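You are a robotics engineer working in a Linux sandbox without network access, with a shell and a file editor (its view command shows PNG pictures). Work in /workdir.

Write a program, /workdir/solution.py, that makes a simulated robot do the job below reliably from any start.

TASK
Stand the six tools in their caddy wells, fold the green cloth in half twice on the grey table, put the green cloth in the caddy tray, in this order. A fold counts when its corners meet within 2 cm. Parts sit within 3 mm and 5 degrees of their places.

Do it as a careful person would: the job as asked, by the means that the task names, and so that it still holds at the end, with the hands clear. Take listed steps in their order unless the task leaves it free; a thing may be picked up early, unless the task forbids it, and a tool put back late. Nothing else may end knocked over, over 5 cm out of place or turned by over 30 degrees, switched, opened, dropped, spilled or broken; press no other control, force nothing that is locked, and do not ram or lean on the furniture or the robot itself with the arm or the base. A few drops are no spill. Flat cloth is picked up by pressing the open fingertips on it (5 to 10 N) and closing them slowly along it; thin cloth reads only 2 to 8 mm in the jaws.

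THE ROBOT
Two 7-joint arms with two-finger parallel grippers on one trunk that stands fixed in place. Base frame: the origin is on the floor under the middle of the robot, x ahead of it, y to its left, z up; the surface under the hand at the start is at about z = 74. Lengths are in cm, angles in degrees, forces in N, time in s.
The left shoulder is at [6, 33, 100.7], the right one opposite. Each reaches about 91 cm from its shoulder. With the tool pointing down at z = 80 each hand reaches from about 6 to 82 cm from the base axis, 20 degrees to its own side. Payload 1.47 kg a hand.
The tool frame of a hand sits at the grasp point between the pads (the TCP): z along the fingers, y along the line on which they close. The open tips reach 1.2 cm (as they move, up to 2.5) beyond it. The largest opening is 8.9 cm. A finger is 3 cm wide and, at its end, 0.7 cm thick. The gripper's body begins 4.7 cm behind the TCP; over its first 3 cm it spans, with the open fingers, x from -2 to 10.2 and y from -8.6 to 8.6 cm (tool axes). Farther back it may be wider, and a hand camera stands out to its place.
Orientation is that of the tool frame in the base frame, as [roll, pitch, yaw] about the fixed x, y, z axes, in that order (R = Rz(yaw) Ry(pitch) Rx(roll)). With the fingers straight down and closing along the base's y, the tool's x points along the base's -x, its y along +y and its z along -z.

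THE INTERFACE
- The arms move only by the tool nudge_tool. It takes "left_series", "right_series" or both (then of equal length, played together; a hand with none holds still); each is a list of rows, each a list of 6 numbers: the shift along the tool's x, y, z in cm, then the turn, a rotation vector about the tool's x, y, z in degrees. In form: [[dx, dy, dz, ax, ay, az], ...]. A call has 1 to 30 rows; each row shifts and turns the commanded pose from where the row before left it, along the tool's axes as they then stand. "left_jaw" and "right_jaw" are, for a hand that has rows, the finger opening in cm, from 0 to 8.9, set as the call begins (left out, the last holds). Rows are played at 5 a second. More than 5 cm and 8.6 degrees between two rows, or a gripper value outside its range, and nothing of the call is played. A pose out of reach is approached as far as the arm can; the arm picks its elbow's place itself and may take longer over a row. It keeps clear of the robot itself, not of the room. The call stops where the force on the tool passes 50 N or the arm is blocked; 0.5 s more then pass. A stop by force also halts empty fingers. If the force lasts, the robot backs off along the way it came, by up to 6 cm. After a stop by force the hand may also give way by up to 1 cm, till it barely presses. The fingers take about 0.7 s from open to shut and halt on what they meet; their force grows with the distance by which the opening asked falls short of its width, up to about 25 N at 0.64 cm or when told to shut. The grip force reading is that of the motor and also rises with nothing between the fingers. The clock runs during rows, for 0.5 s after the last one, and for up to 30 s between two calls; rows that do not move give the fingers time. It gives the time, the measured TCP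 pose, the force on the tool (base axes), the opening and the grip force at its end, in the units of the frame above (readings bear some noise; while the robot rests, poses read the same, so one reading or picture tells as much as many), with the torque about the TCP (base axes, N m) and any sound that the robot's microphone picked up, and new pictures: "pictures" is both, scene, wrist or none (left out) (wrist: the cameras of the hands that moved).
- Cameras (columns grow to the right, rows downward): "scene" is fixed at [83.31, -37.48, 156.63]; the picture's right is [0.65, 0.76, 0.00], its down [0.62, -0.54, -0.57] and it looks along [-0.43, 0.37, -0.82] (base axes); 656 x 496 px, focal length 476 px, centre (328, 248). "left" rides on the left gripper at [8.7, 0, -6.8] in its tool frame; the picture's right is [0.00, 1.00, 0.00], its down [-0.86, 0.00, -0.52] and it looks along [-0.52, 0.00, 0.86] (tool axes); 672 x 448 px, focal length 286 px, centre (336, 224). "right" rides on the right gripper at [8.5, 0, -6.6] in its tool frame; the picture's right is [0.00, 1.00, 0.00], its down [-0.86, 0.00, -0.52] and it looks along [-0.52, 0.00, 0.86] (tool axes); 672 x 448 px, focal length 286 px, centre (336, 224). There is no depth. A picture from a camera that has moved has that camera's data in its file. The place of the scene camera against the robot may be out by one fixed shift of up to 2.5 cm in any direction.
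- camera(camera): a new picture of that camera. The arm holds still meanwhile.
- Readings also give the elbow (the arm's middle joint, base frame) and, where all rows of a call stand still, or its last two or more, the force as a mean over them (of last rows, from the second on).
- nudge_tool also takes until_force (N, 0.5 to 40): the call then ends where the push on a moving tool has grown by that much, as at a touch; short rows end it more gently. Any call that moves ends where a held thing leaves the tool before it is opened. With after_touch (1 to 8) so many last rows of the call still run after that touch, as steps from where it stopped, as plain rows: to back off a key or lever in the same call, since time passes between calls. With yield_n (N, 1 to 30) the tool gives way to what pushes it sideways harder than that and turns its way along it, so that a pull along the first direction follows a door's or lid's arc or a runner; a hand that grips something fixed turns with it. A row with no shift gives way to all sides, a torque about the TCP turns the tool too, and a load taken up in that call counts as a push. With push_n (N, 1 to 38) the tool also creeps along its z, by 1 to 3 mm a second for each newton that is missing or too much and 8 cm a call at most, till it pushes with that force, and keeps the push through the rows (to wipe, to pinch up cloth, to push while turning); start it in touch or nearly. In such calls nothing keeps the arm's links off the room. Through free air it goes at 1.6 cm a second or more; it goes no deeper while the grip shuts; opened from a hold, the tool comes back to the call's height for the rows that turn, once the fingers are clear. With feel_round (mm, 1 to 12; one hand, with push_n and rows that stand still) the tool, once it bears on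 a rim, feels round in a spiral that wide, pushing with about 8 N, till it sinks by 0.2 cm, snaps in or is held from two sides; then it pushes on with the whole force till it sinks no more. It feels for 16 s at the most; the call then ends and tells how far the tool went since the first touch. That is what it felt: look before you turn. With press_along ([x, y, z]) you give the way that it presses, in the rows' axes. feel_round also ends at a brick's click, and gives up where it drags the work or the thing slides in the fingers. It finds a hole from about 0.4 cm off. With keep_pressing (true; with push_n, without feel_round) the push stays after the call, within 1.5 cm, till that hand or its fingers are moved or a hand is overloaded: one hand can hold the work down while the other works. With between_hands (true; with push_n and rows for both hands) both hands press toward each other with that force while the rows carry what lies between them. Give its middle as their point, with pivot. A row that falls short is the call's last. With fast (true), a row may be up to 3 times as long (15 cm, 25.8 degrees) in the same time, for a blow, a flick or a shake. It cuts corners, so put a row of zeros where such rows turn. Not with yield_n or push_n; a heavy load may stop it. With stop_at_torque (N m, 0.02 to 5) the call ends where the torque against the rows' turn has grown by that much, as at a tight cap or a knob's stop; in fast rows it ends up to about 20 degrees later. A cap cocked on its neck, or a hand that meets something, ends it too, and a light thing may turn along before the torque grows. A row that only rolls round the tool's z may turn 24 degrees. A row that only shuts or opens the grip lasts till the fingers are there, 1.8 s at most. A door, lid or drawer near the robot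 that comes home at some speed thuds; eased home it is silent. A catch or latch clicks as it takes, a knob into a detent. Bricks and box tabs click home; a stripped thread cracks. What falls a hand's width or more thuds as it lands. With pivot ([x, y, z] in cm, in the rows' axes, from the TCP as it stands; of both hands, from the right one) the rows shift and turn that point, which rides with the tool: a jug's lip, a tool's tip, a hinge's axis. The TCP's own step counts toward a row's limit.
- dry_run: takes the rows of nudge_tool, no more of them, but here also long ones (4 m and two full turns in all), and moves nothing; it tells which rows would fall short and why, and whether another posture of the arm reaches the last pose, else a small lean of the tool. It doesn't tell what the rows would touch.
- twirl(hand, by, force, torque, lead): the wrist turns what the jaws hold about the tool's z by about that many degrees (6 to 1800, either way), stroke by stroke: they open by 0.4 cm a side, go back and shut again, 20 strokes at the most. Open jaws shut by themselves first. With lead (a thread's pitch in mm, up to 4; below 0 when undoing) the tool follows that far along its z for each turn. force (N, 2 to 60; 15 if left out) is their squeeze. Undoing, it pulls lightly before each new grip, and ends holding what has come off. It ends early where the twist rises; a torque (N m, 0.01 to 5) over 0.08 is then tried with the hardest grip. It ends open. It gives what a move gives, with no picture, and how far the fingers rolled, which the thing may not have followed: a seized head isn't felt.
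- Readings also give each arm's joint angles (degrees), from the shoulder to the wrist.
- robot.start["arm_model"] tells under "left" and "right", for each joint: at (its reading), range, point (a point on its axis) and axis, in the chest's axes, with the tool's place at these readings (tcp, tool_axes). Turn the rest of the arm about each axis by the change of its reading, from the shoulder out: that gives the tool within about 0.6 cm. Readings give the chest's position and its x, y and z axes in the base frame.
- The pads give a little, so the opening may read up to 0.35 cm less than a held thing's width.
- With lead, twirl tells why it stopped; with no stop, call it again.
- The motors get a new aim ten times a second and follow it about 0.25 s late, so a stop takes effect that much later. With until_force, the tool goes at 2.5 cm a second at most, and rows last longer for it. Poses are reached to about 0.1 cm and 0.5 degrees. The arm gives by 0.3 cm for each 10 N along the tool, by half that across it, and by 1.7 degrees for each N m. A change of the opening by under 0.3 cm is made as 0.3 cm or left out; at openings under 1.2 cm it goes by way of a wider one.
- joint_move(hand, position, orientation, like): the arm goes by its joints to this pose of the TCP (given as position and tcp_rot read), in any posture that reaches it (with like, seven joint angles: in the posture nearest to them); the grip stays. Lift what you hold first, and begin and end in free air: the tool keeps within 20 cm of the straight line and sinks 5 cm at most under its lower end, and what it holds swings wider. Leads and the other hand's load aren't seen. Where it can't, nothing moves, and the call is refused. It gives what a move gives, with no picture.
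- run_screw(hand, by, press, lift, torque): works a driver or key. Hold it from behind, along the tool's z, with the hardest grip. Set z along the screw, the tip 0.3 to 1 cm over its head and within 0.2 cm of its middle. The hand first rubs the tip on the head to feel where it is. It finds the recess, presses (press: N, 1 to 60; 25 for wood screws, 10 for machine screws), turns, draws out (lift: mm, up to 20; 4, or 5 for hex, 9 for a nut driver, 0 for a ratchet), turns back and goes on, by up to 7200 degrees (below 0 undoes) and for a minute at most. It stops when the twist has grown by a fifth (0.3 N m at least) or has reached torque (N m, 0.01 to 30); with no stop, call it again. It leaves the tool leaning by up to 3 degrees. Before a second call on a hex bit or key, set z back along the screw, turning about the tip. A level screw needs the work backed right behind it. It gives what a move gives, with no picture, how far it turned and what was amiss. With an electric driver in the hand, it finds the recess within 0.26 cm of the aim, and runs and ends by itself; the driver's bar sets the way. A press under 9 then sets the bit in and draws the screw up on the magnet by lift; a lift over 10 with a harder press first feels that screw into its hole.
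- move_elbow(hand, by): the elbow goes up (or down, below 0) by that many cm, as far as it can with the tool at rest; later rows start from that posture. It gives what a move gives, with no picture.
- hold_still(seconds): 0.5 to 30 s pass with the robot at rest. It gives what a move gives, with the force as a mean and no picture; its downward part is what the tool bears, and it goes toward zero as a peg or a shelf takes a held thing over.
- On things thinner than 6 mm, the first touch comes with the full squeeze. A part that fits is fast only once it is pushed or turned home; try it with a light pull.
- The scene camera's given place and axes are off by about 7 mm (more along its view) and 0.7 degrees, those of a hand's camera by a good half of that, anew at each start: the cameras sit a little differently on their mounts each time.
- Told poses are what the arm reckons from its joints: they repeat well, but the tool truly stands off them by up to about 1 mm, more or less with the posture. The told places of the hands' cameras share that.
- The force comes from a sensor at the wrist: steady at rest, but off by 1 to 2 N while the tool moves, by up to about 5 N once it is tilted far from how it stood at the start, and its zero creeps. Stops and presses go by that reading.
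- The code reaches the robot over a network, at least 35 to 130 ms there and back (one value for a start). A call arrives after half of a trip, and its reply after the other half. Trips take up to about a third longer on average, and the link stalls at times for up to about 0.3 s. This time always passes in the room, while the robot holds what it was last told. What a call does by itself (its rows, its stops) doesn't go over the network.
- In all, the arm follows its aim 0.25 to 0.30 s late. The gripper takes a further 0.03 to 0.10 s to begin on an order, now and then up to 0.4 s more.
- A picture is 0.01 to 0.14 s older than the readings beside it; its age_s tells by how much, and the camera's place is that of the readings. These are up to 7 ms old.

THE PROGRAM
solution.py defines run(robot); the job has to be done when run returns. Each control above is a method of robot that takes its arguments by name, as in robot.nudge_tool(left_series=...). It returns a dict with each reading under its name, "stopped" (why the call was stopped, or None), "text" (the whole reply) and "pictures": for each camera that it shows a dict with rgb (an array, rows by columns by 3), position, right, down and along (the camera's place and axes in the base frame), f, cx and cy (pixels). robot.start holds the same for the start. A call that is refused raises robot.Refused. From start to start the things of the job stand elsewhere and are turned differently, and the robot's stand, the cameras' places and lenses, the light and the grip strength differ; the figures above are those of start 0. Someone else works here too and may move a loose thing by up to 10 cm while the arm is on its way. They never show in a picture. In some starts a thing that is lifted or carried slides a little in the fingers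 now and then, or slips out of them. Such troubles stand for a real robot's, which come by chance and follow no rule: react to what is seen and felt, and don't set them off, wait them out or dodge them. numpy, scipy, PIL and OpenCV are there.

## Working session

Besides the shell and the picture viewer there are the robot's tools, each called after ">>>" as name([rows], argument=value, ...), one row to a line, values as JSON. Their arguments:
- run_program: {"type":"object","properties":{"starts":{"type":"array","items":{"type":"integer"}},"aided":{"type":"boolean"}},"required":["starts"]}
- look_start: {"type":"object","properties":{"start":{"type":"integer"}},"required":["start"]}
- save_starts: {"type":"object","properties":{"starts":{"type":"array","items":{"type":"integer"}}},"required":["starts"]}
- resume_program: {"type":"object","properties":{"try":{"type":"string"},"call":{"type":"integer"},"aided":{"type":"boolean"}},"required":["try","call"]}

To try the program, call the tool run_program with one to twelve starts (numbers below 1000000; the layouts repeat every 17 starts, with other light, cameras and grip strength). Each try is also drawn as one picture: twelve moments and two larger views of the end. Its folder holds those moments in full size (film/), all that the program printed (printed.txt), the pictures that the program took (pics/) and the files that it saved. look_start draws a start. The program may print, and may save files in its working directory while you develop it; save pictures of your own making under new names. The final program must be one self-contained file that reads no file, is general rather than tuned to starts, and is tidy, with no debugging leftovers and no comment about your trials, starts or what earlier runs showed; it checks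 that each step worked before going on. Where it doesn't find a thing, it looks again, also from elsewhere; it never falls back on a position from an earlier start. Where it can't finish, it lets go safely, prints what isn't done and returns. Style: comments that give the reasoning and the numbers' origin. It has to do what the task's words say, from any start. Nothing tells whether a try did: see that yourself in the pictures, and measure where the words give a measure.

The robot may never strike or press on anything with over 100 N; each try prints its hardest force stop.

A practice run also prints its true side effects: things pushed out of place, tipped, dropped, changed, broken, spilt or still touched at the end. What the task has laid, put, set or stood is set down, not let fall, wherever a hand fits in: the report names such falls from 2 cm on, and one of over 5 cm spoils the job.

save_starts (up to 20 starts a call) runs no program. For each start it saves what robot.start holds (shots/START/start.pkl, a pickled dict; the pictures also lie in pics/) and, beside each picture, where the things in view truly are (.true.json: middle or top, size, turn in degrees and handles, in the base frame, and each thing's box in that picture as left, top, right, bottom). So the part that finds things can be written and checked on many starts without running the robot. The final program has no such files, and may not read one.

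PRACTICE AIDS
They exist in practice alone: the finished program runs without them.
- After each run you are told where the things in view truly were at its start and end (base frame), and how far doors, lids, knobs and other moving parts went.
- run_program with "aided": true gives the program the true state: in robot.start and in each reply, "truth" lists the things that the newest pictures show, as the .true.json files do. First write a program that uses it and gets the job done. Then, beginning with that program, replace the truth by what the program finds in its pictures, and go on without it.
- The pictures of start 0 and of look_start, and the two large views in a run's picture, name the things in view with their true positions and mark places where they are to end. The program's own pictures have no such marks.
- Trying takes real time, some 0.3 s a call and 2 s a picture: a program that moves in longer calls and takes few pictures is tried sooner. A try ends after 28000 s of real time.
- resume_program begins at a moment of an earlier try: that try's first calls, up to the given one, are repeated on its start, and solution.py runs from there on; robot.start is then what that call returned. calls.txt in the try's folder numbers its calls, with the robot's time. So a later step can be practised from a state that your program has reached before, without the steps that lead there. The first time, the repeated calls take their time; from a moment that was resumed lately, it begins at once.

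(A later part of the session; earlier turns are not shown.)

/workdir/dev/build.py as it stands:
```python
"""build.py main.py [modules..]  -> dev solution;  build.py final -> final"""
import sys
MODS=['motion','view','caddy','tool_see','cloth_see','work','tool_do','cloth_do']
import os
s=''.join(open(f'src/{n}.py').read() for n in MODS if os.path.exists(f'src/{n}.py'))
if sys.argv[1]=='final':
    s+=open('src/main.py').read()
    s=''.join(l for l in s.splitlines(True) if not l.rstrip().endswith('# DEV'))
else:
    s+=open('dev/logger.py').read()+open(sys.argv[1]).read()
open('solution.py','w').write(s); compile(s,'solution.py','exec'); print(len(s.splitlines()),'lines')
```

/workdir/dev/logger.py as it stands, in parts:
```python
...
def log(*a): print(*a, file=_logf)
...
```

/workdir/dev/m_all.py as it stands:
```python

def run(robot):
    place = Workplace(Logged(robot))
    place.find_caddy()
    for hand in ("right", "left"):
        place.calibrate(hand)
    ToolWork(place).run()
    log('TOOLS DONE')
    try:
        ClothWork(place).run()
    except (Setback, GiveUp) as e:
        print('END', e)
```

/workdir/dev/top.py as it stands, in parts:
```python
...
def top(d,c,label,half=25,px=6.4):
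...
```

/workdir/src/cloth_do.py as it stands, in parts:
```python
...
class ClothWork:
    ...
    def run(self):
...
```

```bash
cd /workdir && cat src/caddy.py; cat dev/t_plan.py dev/lib.py dev/show.py
```

```text
# ---------------------------------------------------------------------------
# Seeing the caddy
#
# Its own frame: the origin in its middle, the first axis across it and the
# second from the tray toward the wells. Its sizes are measured in close views.
# ---------------------------------------------------------------------------

RIM = TABLE + 2.4    # the top of the tray's walls and of the block of wells
FLOOR = TABLE + 0.4  # the floor of the tray and of the wells
HALF_WIDTH, HALF_LENGTH = 10.3, 15.3
TRAY_MIDDLE, TRAY_HALF = (0.0, -5.0), 9.9
# Middle and radius of each well, from the narrowest to the widest.
WELLS = [(-6.42, 7.2, 0.91), (-0.41, 7.2, 1.11), (6.01, 7.2, 1.38),
         (-6.42, 12.2, 1.62), (-0.41, 12.2, 2.12), (6.01, 12.2, 2.52)]
WELL_POINTS = 30


def caddy_edges():
    """Points on the caddy's edges, and the way from the dark to the light side at each."""
    ring = towards(np.arange(WELL_POINTS) * 360 / WELL_POINTS).T
    # What shows of a well is the lower edge of its chamfer, 0.2 cm down.
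    points = [on_level((u, w) + radius * ring, RIM - 0.2) for u, w, radius in WELLS]
    normals = [ring] * len(WELLS)
    for normal in towards(np.arange(0, 360, 90)).T:
        out, half = (abs(v) @ (HALF_WIDTH, HALF_LENGTH) for v in (normal, across(normal)))
        along = np.arange(1.2 - half, half - 1.2, 0.5)
        points.append(on_level(out * normal + along[:, None] * across(normal), RIM))
        normals.append(np.tile(normal, (len(along), 1)))
    return np.vstack(points), np.vstack(normals)


EDGE_POINTS, EDGE_NORMALS = caddy_edges()


class Caddy:
    def __init__(self, place):
        self.place = np.array(place, float)  # x, y, yaw
        self.middle, self.yaw = self.place[:2], self.place[2]
        self.axes = np.array([towards(self.yaw), towards(self.yaw + 90)])

    def to_base(self, local):
        return self.middle + np.asarray(local, float) @ self.axes

    def to_own(self, xy):
        return (np.asarray(xy, float) - self.middle) @ self.axes.T

    def well(self, index):
        return self.to_base(WELLS[index][:2])

    def corners(self):
        return self.to_base(np.array([(1, 1), (-1, 1), (-1, -1), (1, -1)]) * (HALF_WIDTH, HALF_LENGTH))

    def outside(self, xy):
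        """How far the points lie outside the caddy (below 0: over it)."""
        over = np.abs(self.to_own(xy)) - (HALF_WIDTH, HALF_LENGTH)
        return np.linalg.norm(np.maximum(over, 0), axis=-1) + np.minimum(over.max(axis=-1), 0)

    def sunk(self, xy):
        """How deep a thing that stands at that place is in a well."""
        return RIM - FLOOR if any(dist(xy[:2], self.well(k)) < 0.5 for k in range(len(WELLS))) else 0.0

    def level(self, xy):
        """The height of what a thing stands on at that place."""
        if self.outside(xy) > 0:
            return TABLE
        return FLOOR if self.to_own(xy)[1] < TRAY_MIDDLE[1] + TRAY_HALF else RIM - self.sunk(xy)

    def edges(self):
        return np.c_[self.to_base(EDGE_POINTS[:, :2]), EDGE_POINTS[:, 2]], EDGE_NORMALS @ self.axes


def spot_caddy(view, near=None):
    """The caddy's rough place in a view, by sliding its edges over the view as seen from above."""
    cell = 0.3
    centre, half, yaws = ((44.0, 5.0), 48, np.arange(0, 360, 3)) if near is None else (
        near.middle, 22, near.yaw + np.arange(-3, 3.1, 1.5))
    steps = np.arange(-half, half, cell)
    grid = np.stack(np.meshgrid(centre[0] + steps, centre[1] + steps, indexing="ij"), axis=-1)
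    pixels = view.pixels(on_level(grid, RIM))
    slopes = np.array(np.gradient(cv2.GaussianBlur(sample(view.shade, pixels), (0, 0), 0.8)))
    slopes *= view.inside(pixels) / (np.hypot(*slopes) + 0.04)
    best, reach = (0.0, None), int(19 / cell)
    for yaw in yaws:
        points, normals = Caddy((0, 0, yaw)).edges()
        cells = tuple(np.round(points[:, :2].T / cell).astype(int) + reach)
        score = 0.0
        for slope, part in zip(slopes, normals.T):
            kernel = np.zeros((2 * reach + 1,) * 2, np.float32)
            np.add.at(kernel, cells, part / len(points))
            score = score + cv2.filter2D(slope.astype(np.float32), -1, kernel, borderType=cv2.BORDER_CONSTANT)
        if near is not None:
            score[np.linalg.norm(grid - centre, axis=-1) > 3] = 0
        if score.max() > best[0]:
            best = score.max(), Caddy((*grid.reshape(-1, 2)[score.argmax()], yaw))
    return best


def edge_score(view, caddy):
    """The share of the caddy's edges in the view at which the picture goes from dark to light."""
    points, normals = caddy.edges()
    inner, outer = (view.pixels(points + on_level(way * normals, 0.0)) for way in (-0.25, 0.25))
    shown = view.inside(outer) & (sample(view.clear, outer) > 0.5)
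    return np.sum((sample(view.shade, outer) - sample(view.shade, inner))[shown] > 0.08) / max(shown.sum(), 60)


def measure_edges(view, caddy, within):
    """The caddy's edge points that the view shows: which, where and their normals in the picture."""
    points, normals = caddy.edges()
    pixels = view.pixels(points)
    along = view.pixels(points + 0.05 * on_level(across(normals.T).T, 0.0)) - pixels
    sideways = across(along.T).T / (np.linalg.norm(along, axis=1, keepdims=True) + 1e-9)
    found, step = strongest_step(view.shade, pixels, sideways, within)
    # Seen from an edge's dark side, a well shows its wall and the outline hides its own.
    to_camera = view.origin - points
    shown = (to_camera[:, :2] * normals).sum(axis=1) < -0.04 * to_camera[:, 2]
    good = shown & view.inside(pixels, 6) & (sample(view.clear, pixels) > 0.5) & (step > 0.05)
    return good, found[good], sideways[good]


def fit_caddy(views, edges, caddy, mount, leeway):
    """The caddy's place and the camera's mount that explain the edges best, and the share of edges that fit."""
    def misses(guess):
        points = Caddy(guess[:3]).edges()[0]
        errors = [(guess[3:] - mount) / leeway]
        for view, (which, found, sideways) in zip(views, edges):
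            view.set_mount(guess[3:])
            errors.append(((view.pixels(points[which]) - found) * sideways).sum(axis=1))
        return np.concatenate(errors)

    fit = least_squares(misses, np.r_[caddy.place, mount], loss="soft_l1", f_scale=0.3, max_nfev=30)
    errors = misses(fit.x)[6:]
    return Caddy(fit.x[:3]), fit.x[3:], np.sum(np.abs(errors) < 0.6) / max(len(errors), 60)


def trace_caddy(view, caddy, mount, leeway):
    """Draw the caddy onto its edges in one view, ever more closely."""
    trial = mount
    for within in (5, 3, 2):
        view.set_mount(trial)
        edges = measure_edges(view, caddy, within)
        caddy, trial, share = fit_caddy([view], [edges], caddy, mount, leeway)
    view.set_mount(mount)
    return caddy, edges, share


def well_middle(view, caddy, index):
    """The middle of an empty well by its own rim, which is surer there than the fit of the whole caddy."""
    which, found, sideways = measure_edges(view, caddy, 3)
    own = np.flatnonzero(which) // WELL_POINTS == index
    points = caddy.edges()[0][which][own]

    def misses(shift):
        return np.r_[((view.pixels(points + on_level(shift, 0.0)) - found[own]) * sideways[own]).sum(axis=1), shift / 0.2]

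    return caddy.well(index) + least_squares(misses, np.zeros(2), loss="soft_l1", f_scale=0.3).x
from lib import *
exec(src('motion','view','caddy','tool_see','cloth_see','work','tool_do','cloth_do'))
np.set_printoptions(precision=1,suppress=True,linewidth=200)
log=print
class P: pass
for r in sorted(glob.glob('runs/006_*')):
    d=load(f'{r}/r001.pkl'); T={t['name']:t for t in pickle.load(open(f'shots/{r[14:]}/start.pkl','rb')).get('truth',[])+d['truth']}
    t=T.get('cleaning caddy')
    if not t: continue
    p=P(); p.arms=None; p.caddy=Caddy(np.r_[t['centre'][:2],t['yaw']]); p.tools=the_tools(); p.table=Table(); p.table.near=T['grey table']['top'][0]-39.5; p.table.left=30
    for x in p.tools: x.foot=on_level(p.caddy.well(x.well),FLOOR)
    print(r); t0=time.time(); c=ClothWork(p); o=Outline(View(d['pictures']['right']),74.1); print(c.best_pair(o,0),time.time()-t0)
    if r.endswith('t1') or r.endswith('t9'):
        o=Outline(View(load(f'{r}/r054.pkl')['pictures']['right']),74.1); print(c.middle_line(o),o.box(RIGHT))
import sys, glob, json, pickle, time
sys.path.insert(0,'dev')
from show import load, grid
def src(*names): return ''.join(open(f'/workdir/src/{n}.py').read() for n in names)
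def truth(d,name):
    for t in d.get('truth') or []:
        if t['name']==name: return t
import sys, pickle, glob, cv2, numpy as np
def load(f):
    d=pickle.load(open(f,'rb'))
    for p in d['pictures'].values():
        if p['rgb'].ndim==1: p['rgb']=np.ascontiguousarray(cv2.imdecode(p['rgb'],1)[...,::-1])
    return d
def grid(ims,cols,scale,out):
    h=max(i.shape[0] for i in ims); w=max(i.shape[1] for i in ims)
    rows=(len(ims)+cols-1)//cols
    S=np.zeros((rows*h,cols*w,3),np.uint8)
    for k,i in enumerate(ims): S[k//cols*h:k//cols*h+i.shape[0],k%cols*w:k%cols*w+i.shape[1]]=i
    cv2.imwrite(out,cv2.resize(S,None,fx=scale,fy=scale,interpolation=cv2.INTER_AREA if scale<1 else cv2.INTER_CUBIC))
if __name__=='__main__':
    # show.py cols scale run[:n,n,..[:cams]] ...
    cols,scale=int(sys.argv[1]),float(sys.argv[2]); ims=[]
    for a in sys.argv[3:]:
        parts=a.split(':')+['','']
        run=glob.glob('runs/'+parts[0])[0]
        fs=sorted(glob.glob(run+'/r[0-9]*.pkl'))
        if parts[1]:
            sel=set()
            for t in parts[1].split(','):
                lo,_,hi=t.partition('-'); sel|=set(range(int(lo),int(hi or lo)+1))
            fs=[f for f in fs if int(f[-7:-4]) in sel]
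        for f in fs:
            for c,p in load(f)['pictures'].items():
                if parts[2] and c[0] not in parts[2]: continue
                i=np.ascontiguousarray(p['rgb'][:448,:,::-1]); cv2.putText(i,run.split('/')[-1]+' '+f[-7:-4]+c[0],(5,24),0,0.8,(0,255,255),2); ims.append(i)
    grid(ims,cols,scale,'viz/a.png'); print(len(ims))
```

```bash
cd /workdir && python3 dev/build.py dev/m_all.py && nproc && free -g | head -2
```

```text
1523 lines
2
               total        used        free      shared  buff/cache   available
Mem:               3           0           3           0           0           3
```

>>> run_program(starts=[0,1,2,4,6,9,11,13], aided=true)

```text
start 0: the program ran to its end; ended at 1331 s after 459 calls; force stops 0; side effects: none; picture: runs/012_start0/film.png
truly, at the start (base frame, cm): putty pot middle [41.5, 10.2, 76.9], turned -91.0 degrees; lens fluid bottle middle [42.1, 17.2, 77.4], turned -91.0 degrees; air blower middle [32.6, 14.3, 79.8], turned -91.0 degrees; red lens brush middle [32.2, 20.8, 78.8], turned -91.0 degrees; screen spray middle [33.0, 7.6, 79.5], turned -91.0 degrees; swab tube middle [41.2, 22.5, 78.5], turned -91.0 degrees; green cloth middle [52.0, -23.1, 75.6], its own corners [[56.9, -13.6, 74.1], [49.6, -18.9, 74.1], [45.6, -36.6, 74.1], [61.5, -19.9, 74.1]], 27% lying open; grey table top [63.5, -37.2, 74.0], turned -90.0 degrees; caddy tray top [37.4, 14.8, 74.4], turned -91.0 degrees; cleaning caddy middle [42.4, 14.7, 75.2], turned -91.0 degrees; thumb nut middle [51.3, 44.2, 83.6], turned -90.0 degrees; scrap tray middle [53.5, 35.5, 75.2], turned -90.0 degrees; battery cell middle [51.3, 47.1, 78.1], turned -90.0 degrees; contact lid middle [51.3, 50.5, 82.2],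 turned -90.0 degrees; cell frame middle [51.3, 50.5, 81.0], turned -90.0 degrees; scorched cell middle [51.3, 49.4, 78.1], turned -90.0 degrees
truly, at the end (base frame, cm): putty pot middle [54.5, 8.5, 76.9], turned -94.0 degrees; lens fluid bottle middle [49.7, 20.9, 77.4], turned -121.0 degrees; air blower middle [54.6, 14.9, 79.8], turned -91.0 degrees; screen spray middle [54.8, 20.9, 79.5], turned -91.0 degrees; swab tube middle [49.5, 8.6, 78.5], turned -90.0 degrees; green cloth middle [51.1, -24.7, 74.4], its own corners [[58.8, -40.8, 75.7], [60.2, -12.5, 74.9], [42.5, -8.8, 74.1], [37.4, -36.8, 75.6]], 80% lying open; grey table top [63.5, -37.2, 74.0], turned -90.0 degrees; caddy tray top [37.4, 14.7, 74.4], turned -91.0 degrees; orange t-shirt middle [88.7, -37.9, 78.4], its own corners (two of the hem, then the upper outer ends) [[79.3, -38.7, 74.3], [89.7, -36.1, 74.2], [80.6, -50.8, 75.2], [81.8, -32.0, 74.1]], the middle of its top edge [99.7, -41.1, 74.5], 12% lying open; cleaning caddy middle [42.4, 14.7, 75.2], turned -91.0 degrees
[]
END the cloth won't lie open

start 1: the program ran to its end; ended at 1201 s after 428 calls; force stops 0; side effects: none; picture: runs/012_start1/film.png
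truly, at the start (base frame, cm): putty pot middle [45.2, 3.5, 76.9], turned 52.0 degrees; lens fluid bottle middle [40.5, -1.7, 77.4], turned 52.0 degrees; air blower middle [49.8, -5.2, 79.8], turned 52.0 degrees; red lens brush middle [46.2, -10.6, 78.8], turned 52.0 degrees; screen spray middle [53.5, 0.4, 79.5], turned 52.0 degrees; swab tube middle [38.0, -6.5, 78.5], turned 52.0 degrees; green cloth middle [36.2, -38.8, 76.1], its own corners [[42.7, -30.0, 74.1], [33.1, -36.1, 74.1], [27.5, -49.4, 74.1], [42.8, -38.8, 74.2]], 19% lying open; grey table top [58.5, -47.2, 74.0], turned -90.0 degrees; caddy tray top [45.7, -2.7, 74.4], turned 52.0 degrees; cleaning caddy middle [41.8, 0.4, 75.2], turned 52.0 degrees; thumb nut middle [46.3, 34.2, 83.6], turned -90.0 degrees; scrap tray middle [48.5, 25.5, 75.2], turned -90.0 degrees; battery cell middle [46.3, 37.1, 78.1], turned -90.0 degrees; contact lid middle [46.3, 40.5, 82.2], turned -90.0 degrees; cell frame middle [46.3, 40.5, 81.0], turned -90.0 degrees; powerpack base middle [46.3, 40.5, 79.0], turned -90.0 degrees
truly, at the end (base frame, cm): putty pot middle [35.9, 12.7, 76.9], turned 52.0 degrees; lens fluid bottle middle [32.2, -0.1, 77.4], turned 82.0 degrees; air blower middle [32.0, 7.6, 79.8], turned 53.0 degrees; red lens brush middle [35.9, 4.6, 78.8], turned 52.0 degrees; screen spray middle [28.2, 2.9, 79.5], turned 52.0 degrees; swab tube middle [39.8, 9.7, 78.5], turned 52.0 degrees; green cloth middle [47.9, -37.2, 74.3], its own corners [[34.6, -53.8, 74.1], [33.3, -24.5, 74.3], [57.8, -21.3, 74.4], [58.5, -49.0, 74.2]], 84% lying open; grey table top [58.5, -47.2, 74.0], turned -90.0 degrees; caddy tray top [45.7, -2.6, 74.4], turned 52.0 degrees; orange t-shirt middle [83.7, -47.9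, 78.4], its own corners (two of the hem, then the upper outer ends) [[74.3, -48.7, 74.3], [84.7, -46.1, 74.2], [75.6, -60.8, 75.2], [76.8, -42.0, 74.1]], the middle of its top edge [94.7, -51.1, 74.5], 12% lying open; cleaning caddy middle [41.8, 0.4, 75.2], turned 52.0 degrees
[]
setback the fingers missed the cloth 94
setback the cloth slipped out 297
END the cloth won't lie open

start 2: the program ran to its end; ended at 1287 s after 448 calls; force stops 0; side effects: none; picture: runs/012_start2/film.png
truly, at the start (base frame, cm): putty pot middle [38.2, 14.7, 76.9], turned 87.0 degrees; lens fluid bottle middle [37.2, 7.7, 77.4], turned 87.0 degrees; air blower middle [46.9, 10.1, 79.8], turned 87.0 degrees; red lens brush middle [47.0, 3.6, 78.8], turned 87.0 degrees; screen spray middle [46.8, 16.8, 79.5], turned 87.0 degrees; swab tube middle [37.9, 2.4, 78.5], turned 87.0 degrees; green cloth middle [44.5, -22.7, 75.7], its own corners [[51.0, -13.9, 74.2], [42.4, -20.2, 74.1], [34.7, -29.7, 74.1], [54.2, -20.1, 74.1]], 25% lying open; grey table top [58.5, -42.2, 74.0], turned -90.0 degrees; caddy tray top [42.1, 9.9, 74.4], turned 87.0 degrees; cleaning caddy middle [37.1, 10.2, 75.2], turned 87.0 degrees; thumb nut middle [46.3, 39.2, 83.6], turned -90.0 degrees; scrap tray middle [48.5, 30.5, 75.2], turned -90.0 degrees; contact lid middle [46.3, 45.5, 82.2], turned -90.0 degrees; battery cell middle [46.3, 42.1, 78.1], turned -90.0 degrees; cell frame middle [46.3, 45.5, 81.0], turned -90.0 degrees
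truly, at the end (base frame, cm): putty pot middle [25.3, 17.1, 76.9], turned 86.0 degrees; lens fluid bottle middle [29.4, 4.3, 77.4], turned 42.0 degrees; air blower middle [24.8, 10.6, 79.8], turned 86.0 degrees; red lens brush middle [29.8, 10.2, 78.8], turned 86.0 degrees; screen spray middle [24.4, 4.7, 79.5], turned 86.0 degrees; swab tube middle [30.3, 16.7, 78.5], turned 86.0 degrees; green cloth middle [50.3, -27.3, 74.3], its own corners [[36.0, -11.0, 75.1], [60.0, -15.3, 74.2], [57.3, -43.2, 75.9], [37.9, -39.4, 74.1]], 82% lying open; grey table top [58.5, -42.2, 74.0], turned -90.0 degrees; caddy tray top [42.0, 9.9, 74.4], turned 86.0 degrees; orange t-shirt middle [83.7, -42.9, 78.4], its own corners (two of the hem, then the upper outer ends) [[74.3, -43.7, 74.3], [84.7, -41.1, 74.2], [75.6, -55.8, 75.2], [76.8, -37.0, 74.1]], the middle of its top edge [94.7, -46.1, 74.5], 12% lying open; cleaning caddy middle [37.1, 10.2, 75.2], turned 86.0 degrees
[]
setback e commanded pose is now the measured one 174
END the cloth won't lie open

start 4: the program ran to its end; ended at 1298 s after 461 calls; force stops 0; side effects: none; picture: runs/012_start4/film.png
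truly, at the start (base frame, cm): putty pot middle [38.0, -3.3, 76.9], turned -171.0 degrees; lens fluid bottle middle [45.0, -2.7, 77.4], turned -171.0 degrees; air blower middle [40.5, 6.2, 79.8], turned -171.0 degrees; red lens brush middle [46.9, 7.7, 78.8], turned -171.0 degrees; screen spray middle [34.0, 4.7, 79.5], turned -171.0 degrees; swab tube middle [50.1, -0.9, 78.5], turned -171.0 degrees; green cloth middle [44.2, -34.0, 75.8], its own corners [[51.1, -27.5, 74.1], [42.3, -30.9, 74.1], [36.5, -44.6, 74.1], [52.9, -31.3, 74.1]], 21% lying open; grey table top [63.5, -52.2, 74.0], turned -90.0 degrees; caddy tray top [41.8, 1.6, 74.4], turned -171.0 degrees; cleaning caddy middle [42.6, -3.4, 75.2], turned -171.0 degrees; thumb nut middle [51.3, 29.2, 83.6], turned -90.0 degrees; scrap tray middle [53.5, 20.5, 75.2], turned -90.0 degrees; battery cell middle [51.3, 32.1, 78.1], turned -90.0 degrees; contact lid middle [51.3, 35.5, 82.2], turned -90.0 degrees; cell frame middle [51.3, 35.5, 81.0], turned -90.0 degrees; scorched cell middle [51.3, 34.4, 78.1], turned -90.0 degrees
truly, at the end (base frame, cm): putty pot middle [38.3, -16.3, 76.9], turned -171.0 degrees; lens fluid bottle middle [49.6, -9.5, 77.4], turned -141.0 degrees; air blower middle [44.5, -15.3, 79.8], turned -171.0 degrees; swab tube middle [37.4, -11.3, 78.5], turned -171.0 degrees; green cloth middle [52.9, -37.7, 74.5], its own corners [[60.0, -26.5, 74.4], [47.0, -23.9, 74.1], [35.3, -50.4, 74.1], [62.8, -49.1, 74.9]], 67% lying open; grey table top [63.5, -52.2, 74.0], turned -90.0 degrees; cleaning caddy middle [42.3, -3.4, 75.2], turned -171.0 degrees; orange t-shirt middle [88.7, -52.9, 78.4], its own corners (two of the hem, then the upper outer ends) [[79.3, -53.7,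 74.3], [89.7, -51.1, 74.2], [80.6, -65.8, 75.2], [81.8, -47.0, 74.1]], the middle of its top edge [99.7, -56.1, 74.5], 12% lying open
[]
END the cloth won't lie open

start 6: the program ran to its end; ended at 1101 s after 413 calls; force stops 0; side effects: none; picture: runs/012_start6/film.png
truly, at the start (base frame, cm): putty pot middle [44.4, 12.8, 76.9], turned 122.0 degrees; lens fluid bottle middle [47.6, 6.6, 77.4], turned 122.0 degrees; air blower middle [54.1, 14.2, 79.8], turned 122.0 degrees; red lens brush middle [58.0, 8.9, 78.8], turned 122.0 degrees; screen spray middle [50.2, 19.6, 79.5], turned 122.0 degrees; swab tube middle [51.3, 2.6, 78.5], turned 122.0 degrees; green cloth middle [44.3, -29.9, 75.6], its own corners [[51.2, -20.2, 74.1], [43.2, -25.9, 74.1], [33.8, -39.2, 74.1], [49.8, -34.7, 74.1]], 24% lying open; grey table top [63.5, -42.2, 74.0], turned -90.0 degrees; caddy tray top [50.3, 11.2, 74.4], turned 122.0 degrees; cleaning caddy middle [46.1, 8.6, 75.2], turned 122.0 degrees; thumb nut middle [51.3, 39.2, 83.6], turned -90.0 degrees; scrap tray middle [53.5, 30.5, 75.2], turned -90.0 degrees; battery cell middle [51.3, 42.1, 78.1], turned -90.0 degrees; contact lid middle [51.3, 45.5, 82.2], turned -90.0 degrees; cell frame middle [51.3, 45.5, 81.0], turned -90.0 degrees; scorched cell middle [51.3, 44.4, 78.1], turned -90.0 degrees
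truly, at the end (base frame, cm): putty pot middle [32.6, 7.2, 76.9], turned 122.0 degrees; lens fluid bottle middle [43.4, -0.6, 77.4], turned 160.0 degrees; air blower middle [36.0, 1.7, 79.8], turned 122.0 degrees; red lens brush middle [40.2, 4.5, 78.8], turned 122.0 degrees; screen spray middle [39.2, -3.3, 79.5], turned 122.0 degrees; swab tube middle [36.9, 9.9, 78.5], turned 122.0 degrees; green cloth middle [54.7, -32.1, 74.5], its own corners [[44.2, -31.8, 75.6], [59.0, -11.8, 74.1], [39.3, -33.2, 75.2], [61.5, -42.8, 77.2]], 50% lying open; grey table top [63.5, -42.2, 74.0], turned -90.0 degrees; caddy tray top [50.3, 11.2, 74.4], turned 122.0 degrees; cleaning caddy middle [46.1, 8.6, 75.2], turned 122.0 degrees
[]
setback the fingers missed the cloth 95
setback the fingers missed the cloth 110
setback the fingers missed the cloth 125
setback e commanded pose is now the measured one 128
setback the fingers missed the cloth 397
setback e commanded pose is now the measured one 400
END the cloth won't lie open

start 9: the program ran to its end; ended at 1185 s after 410 calls; force stops 0; side effects: none; picture: runs/012_start9/film.png
truly, at the start (base frame, cm): putty pot middle [38.2, 2.9, 76.9], turned 152.0 degrees; lens fluid bottle middle [44.2, -0.8, 77.4], turned 152.0 degrees; air blower middle [46.0, 9.0, 79.8], turned 152.0 degrees; red lens brush middle [52.0, 6.5, 78.8], turned 152.0 degrees; screen spray middle [39.8, 11.7, 79.5], turned 152.0 degrees; swab tube middle [49.4, -2.3, 78.5], turned 152.0 degrees; green cloth middle [42.0, -30.6, 75.6], its own corners [[47.5, -22.4, 74.1], [38.0, -27.1, 74.1], [32.3, -38.1, 74.1], [48.2, -32.2, 74.5]], 23% lying open; grey table top [58.5, -47.2, 74.0], turned -90.0 degrees;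 caddy tray top [44.2, 4.6, 74.4], turned 152.0 degrees; cleaning caddy middle [41.9, 0.1, 75.2], turned 152.0 degrees; thumb nut middle [46.3, 34.2, 83.6], turned -90.0 degrees; scrap tray middle [48.5, 25.5, 75.2], turned -90.0 degrees; battery cell middle [46.3, 37.1, 78.1], turned -90.0 degrees; contact lid middle [46.3, 40.5, 82.2], turned -90.0 degrees; cell frame middle [46.3, 40.5, 81.0], turned -90.0 degrees; powerpack base middle [46.3, 40.5, 79.0], turned -90.0 degrees
truly, at the end (base frame, cm): putty pot middle [31.0, -7.9, 76.9], turned 152.0 degrees; lens fluid bottle middle [44.2, -9.1, 77.4], turned -170.0 degrees; air blower middle [36.7, -10.9, 79.8], turned 130.0 degrees; red lens brush middle [38.9, -6.3, 78.8], turned 153.0 degrees; screen spray middle [41.9, -13.6, 79.5], turned 153.0 degrees; swab tube middle [33.2, -3.5, 78.5], turned 152.0 degrees; green cloth middle [35.3, -44.5, 75.1], its own corners [[35.1, -65.1, 77.2], [34.8, -43.1, 74.1], [31.9, -26.3, 74.1], [37.1, -37.1, 74.6]], 40% lying open; grey table top [58.5, -47.2, 74.0], turned -90.0 degrees; caddy tray top [44.2, 4.6, 74.4], turned 152.0 degrees; thumb nut middle [46.3, 34.2, 83.6], turned -90.0 degrees; cleaning caddy middle [41.9, 0.1, 75.2], turned 152.0 degrees; scrap tray middle [48.5, 25.5, 75.2], turned -90.0 degrees; contact lid middle [46.3, 40.5, 82.2], turned -90.0 degrees; battery cell middle [46.3, 37.1, 78.1], turned -90.0 degrees; cell frame middle [46.3, 40.5, 81.0], turned -90.0 degrees; thumb nut middle [46.3, 46.8, 83.6], turned -90.0 degrees
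[]
END the cloth won't lie open

start 11: the program ran to its end; ended at 1261 s after 460 calls; force stops 0; side effects: none; picture: runs/012_start11/film.png
truly, at the start (base frame, cm): putty pot middle [41.2, 14.5, 76.9], turned 105.0 degrees; lens fluid bottle middle [42.5, 7.6, 77.4], turned 105.0 degrees; air blower middle [50.9, 12.9, 79.8], turned 105.0 degrees; red lens brush middle [53.0, 6.8, 78.8], turned 105.0 degrees; screen spray middle [48.7, 19.3, 79.5], turned 105.0 degrees; swab tube middle [44.8, 2.7, 78.5], turned 105.0 degrees; green cloth middle [42.4, -24.7, 75.7], its own corners [[51.2, -17.4, 74.2], [42.1, -21.3, 74.1], [31.2, -32.2, 74.1], [48.6, -29.1, 74.1]], 20% lying open; grey table top [58.5, -42.2, 74.0], turned -90.0 degrees; caddy tray top [46.4, 11.2, 74.4], turned 105.0 degrees; cleaning caddy middle [41.6, 10.0, 75.2], turned 105.0 degrees; thumb nut middle [46.3, 39.2, 83.6], turned -90.0 degrees; scrap tray middle [48.5, 30.5, 75.2], turned -90.0 degrees; contact lid middle [46.3, 45.5, 82.2], turned -90.0 degrees; battery cell middle [46.3, 42.1, 78.1], turned -90.0 degrees; cell frame middle [46.3, 45.5, 81.0], turned -90.0 degrees; scorched cell middle [46.3, 44.4, 78.1], turned -90.0 degrees
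truly, at the end (base frame, cm): putty pot middle [28.2, 12.8, 76.9], turned 105.0 degrees; lens fluid bottle middle [36.2, 1.9, 77.4], turned 135.0 degrees; air blower middle [29.8, 6.6, 79.8], turned 104.0 degrees; red lens brush middle [34.7, 7.7, 78.8], turned 94.0 degrees; screen spray middle [31.3, 0.7, 79.5], turned 105.0 degrees; swab tube middle [33.1, 13.9, 78.5], turned 104.0 degrees; green cloth middle [49.6, -22.9, 74.5], its own corners [[36.8, -7.8, 76.2], [37.4, -34.9, 74.9], [57.6, -38.6, 75.4], [59.6, -11.1, 75.4]], 74% lying open; grey table top [58.5, -42.2, 74.0], turned -90.0 degrees; orange t-shirt middle [83.7, -42.9, 78.4], its own corners (two of the hem, then the upper outer ends) [[74.3, -43.7, 74.3], [84.7, -41.1, 74.2], [75.6, -55.8, 75.2], [76.8, -37.0, 74.1]], the middle of its top edge [94.7, -46.1, 74.5], 12% lying open; cleaning caddy middle [41.5, 10.0, 75.2], turned 105.0 degrees
[]
setback the fingers missed the cloth 97
END the cloth won't lie open

start 13: the program ran to its end; ended at 1148 s after 425 calls; force stops 0; side effects: none; picture: runs/012_start13/film.png
truly, at the start (base frame, cm): putty pot middle [37.7, 6.9, 76.9], turned 159.0 degrees; lens fluid bottle middle [44.1, 3.9, 77.4], turned 159.0 degrees; air blower middle [44.8, 13.8, 79.8], turned 159.0 degrees; red lens brush middle [51.0, 11.9, 78.8], turned 159.0 degrees; screen spray middle [38.3, 15.8, 79.5], turned 159.0 degrees; swab tube middle [49.4, 2.9, 78.5], turned 159.0 degrees; green cloth middle [34.7, -22.5, 75.9], its own corners [[43.0, -15.4, 74.5], [32.5, -19.7, 74.1], [26.1, -32.0, 74.1], [43.0, -21.2, 74.1]], 23% lying open; grey table top [58.5, -42.2, 74.0], turned -90.0 degrees; caddy tray top [43.5, 9.2, 74.4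], turned 159.0 degrees; cleaning caddy middle [41.6, 4.5, 75.2], turned 159.0 degrees; thumb nut middle [46.3, 39.2, 83.6], turned -90.0 degrees; scrap tray middle [48.5, 30.5, 75.2], turned -90.0 degrees; contact lid middle [46.3, 45.5, 82.2], turned -90.0 degrees; cell frame middle [46.3, 45.5, 81.0], turned -90.0 degrees; powerpack base middle [46.3, 45.5, 79.0], turned -90.0 degrees
truly, at the end (base frame, cm): putty pot middle [31.6, -4.6, 76.9], turned 158.0 degrees; lens fluid bottle middle [44.9, -4.5, 77.4], turned -164.0 degrees; air blower middle [37.5, -6.8, 79.8], turned 136.0 degrees; red lens brush middle [39.4, -2.2, 78.8], turned 158.0 degrees; screen spray middle [43.1, -9.2, 79.5], turned 160.0 degrees; swab tube middle [33.5, 0.1, 78.5], turned 158.0 degrees; green cloth middle [58.2, -38.9, 75.1], its own corners [[52.0, -56.0, 75.6], [58.8, -44.6, 74.3], [61.0, -17.9, 74.8], [56.5, -41.6, 76.6]], 30% lying open; grey table top [58.5, -42.2, 74.0], turned -90.0 degrees; caddy tray top [43.5, 9.3, 74.4], turned 158.0 degrees; orange t-shirt middle [83.7, -42.9, 78.4], its own corners (two of the hem, then the upper outer ends) [[74.3, -43.7, 74.3], [84.7, -41.1, 74.2], [75.6, -55.8, 75.2], [76.8, -37.0, 74.1]], the middle of its top edge [94.7, -46.1, 74.5], 12% lying open; cleaning caddy middle [41.6, 4.6, 75.2], turned 158.0 degrees; mailer leaflet middle [86.4, -86.2, 87.3], turned -90.0 degrees
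setback the lens fluid bottle isn't in the hand 52
setback the lens fluid bottle isn't in the hand 60
[]
END the cloth won't lie open
```

```bash
cd /workdir; for s in 0 1 2 4 6 9 11 13; do echo "--- $s: $(grep 'work area' runs/012_start$s/log.txt)"; grep -E '^== spread|STRETCH|SETBACK|middle line' runs/012_start$s/log.txt | awk '/spread/{printf "a%s#%s ",$3,$4} /STRETCH/{printf "(%.0f) ",$2} /SETBACK/{printf "SB "} /middle/{printf "ML "}'; echo; done; python3 - <<'E'
import subprocess
sel=[l.split()[-1] for l in open('/workdir/runs/012_start0/log.txt') if l.startswith('== ') and l.split()[-1].isdigit()]
print(sel)
subprocess.run(['python3','dev/top.py','5','012_start0:'+','.join(sel[:15])],cwd='/workdir')
E
```

```text
--- 0: work area 28.0 -14
a260#85 (41) (28) a716#116 (27) a985#129 (27) a988#142 (27) a873#155 (28) a860#168 (27) a879#181 (27) a896#194 (28) a863#207 a484#218 (27) a583#231 (35) (28) a492#256 (24) a617#269 (33) a430#282 (29) a451#295 (36) (25) a328#320 (25) a357#333 (33) a391#346 (21) a309#359 a217#370 (30) a227#384 (39) (25) a690#409 (43) (25) a927#435 (26) a772#448 (26) 
--- 1: work area 26 -21.940924922192576
a185#83 SB a217#98 (34) a637#116 (26) a976#129 (26) a887#142 (28) a989#155 (26) a865#168 (26) a871#181 (27) a987#194 (28) a865#207 a316#218 (33) a442#231 (25) a742#244 (26) a821#257 (27) a775#275 (27) a714#288 (30) SB a465#301 (27) a698#314 (26) a661#327 (34) (27) a756#352 a349#363 a329#374 (21) a693#387 (34) (26) a801#412 (27) 
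--- 2: work area 26 -14
a238#84 (37) (29) a691#115 (27) a828#128 (27) a874#141 (27) a856#154 (27) a864#167 SB a313#179 (26) a422#192 (23) a808#205 (22) a839#218 a401#229 (35) (28) a811#259 (27) a712#272 (28) a789#285 (29) a823#298 (35) (19) a628#323 (36) (21) a787#348 (34) a446#361 a359#372 (32) a525#385 (27) a767#398 (25) a832#411 (28) a827#424 (27) a834#437 (27) 
--- 4: work area 28.0 -26.189879650964507
a206#98 (25) a717#111 (26) a979#124 a374#135 (34) a541#148 a270#159 (27) a274#172 (32) a302#185 (33) a321#198 (23) a917#211 (27) a880#224 (41) (23) a801#249 (35) (24) a875#274 (24) a864#287 (35) (24) a826#312 (26) a804#325 a286#336 a283#347 (29) a460#360 (29) a440#373 (31) a515#386 a345#397 (37) (22) a298#422 (36) a354#438 (39) (22) 
--- 6: work area 28.0 -14
a228#84 SB a275#99 SB a316#114 SB SB a394#130 a430#141 (24) a502#154 (40) (27) a804#184 (27) a850#197 (27) a870#210 (28) a865#223 (28) a900#236 a340#247 (36) (28) a738#272 (26) a758#285 (25) a767#298 (35) (24) a694#323 (31) a527#336 (24) a507#349 (30) a405#362 a358#373 (31) a492#386 SB SB a490#402 (34) 
--- 9: work area 26 -23.34386523998878
a223#82 (29) a770#95 a529#106 (39) (25) a801#131 (28) a869#144 (27) a864#157 (26) a694#170 a286#181 a320#192 a327#203 (33) a459#216 (26) a327#229 (26) a404#242 (35) (24) a333#267 (38) a223#283 (33) a268#296 (39) a286#312 a244#323 a422#334 (26) a580#347 (32) a376#361 (26) a787#374 (26) a906#387 (25) a805#400 
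--- 11: work area 26 -14
a192#86 SB a225#101 (27) a601#114 (27) a845#127 (27) a862#145 (28) a791#158 (29) a701#171 (28) a699#184 (28) a739#197 (28) a686#210 a354#221 (25) a558#234 (31) a583#247 (24) a754#260 (39) (25) a615#285 (36) (20) a554#310 (22) a399#323 (23) a523#336 (36) (19) a518#361 (27) a430#375 a320#386 (37) (23) a568#411 (26) a569#424 (34) (20) a653#449 (23) 
--- 13: work area 26 -18.5511243230575
SB SB a233#101 (23) a754#114 (27) a841#127 (27) a874#145 (27) a885#158 (26) a864#171 (28) a873#184 (27) a834#197 a283#208 (36) (27) a591#233 (26) a737#246 (27) a782#259 a399#270 (26) a581#283 (28) a686#296 (28) a745#309 (27) a808#322 a438#333 (30) a504#346 (26) a476#359 (31) a321#372 (30) a353#385 (24) a359#398 (36) a297#414 (31) 
15
['85', '103', '116', '129', '142', '155', '168', '181', '194', '207', '218', '231', '243', '256', '269', '282', '295', '307', '320', '333', '346', '359', '370', '384', '396', '409', '422', '435', '448']
```

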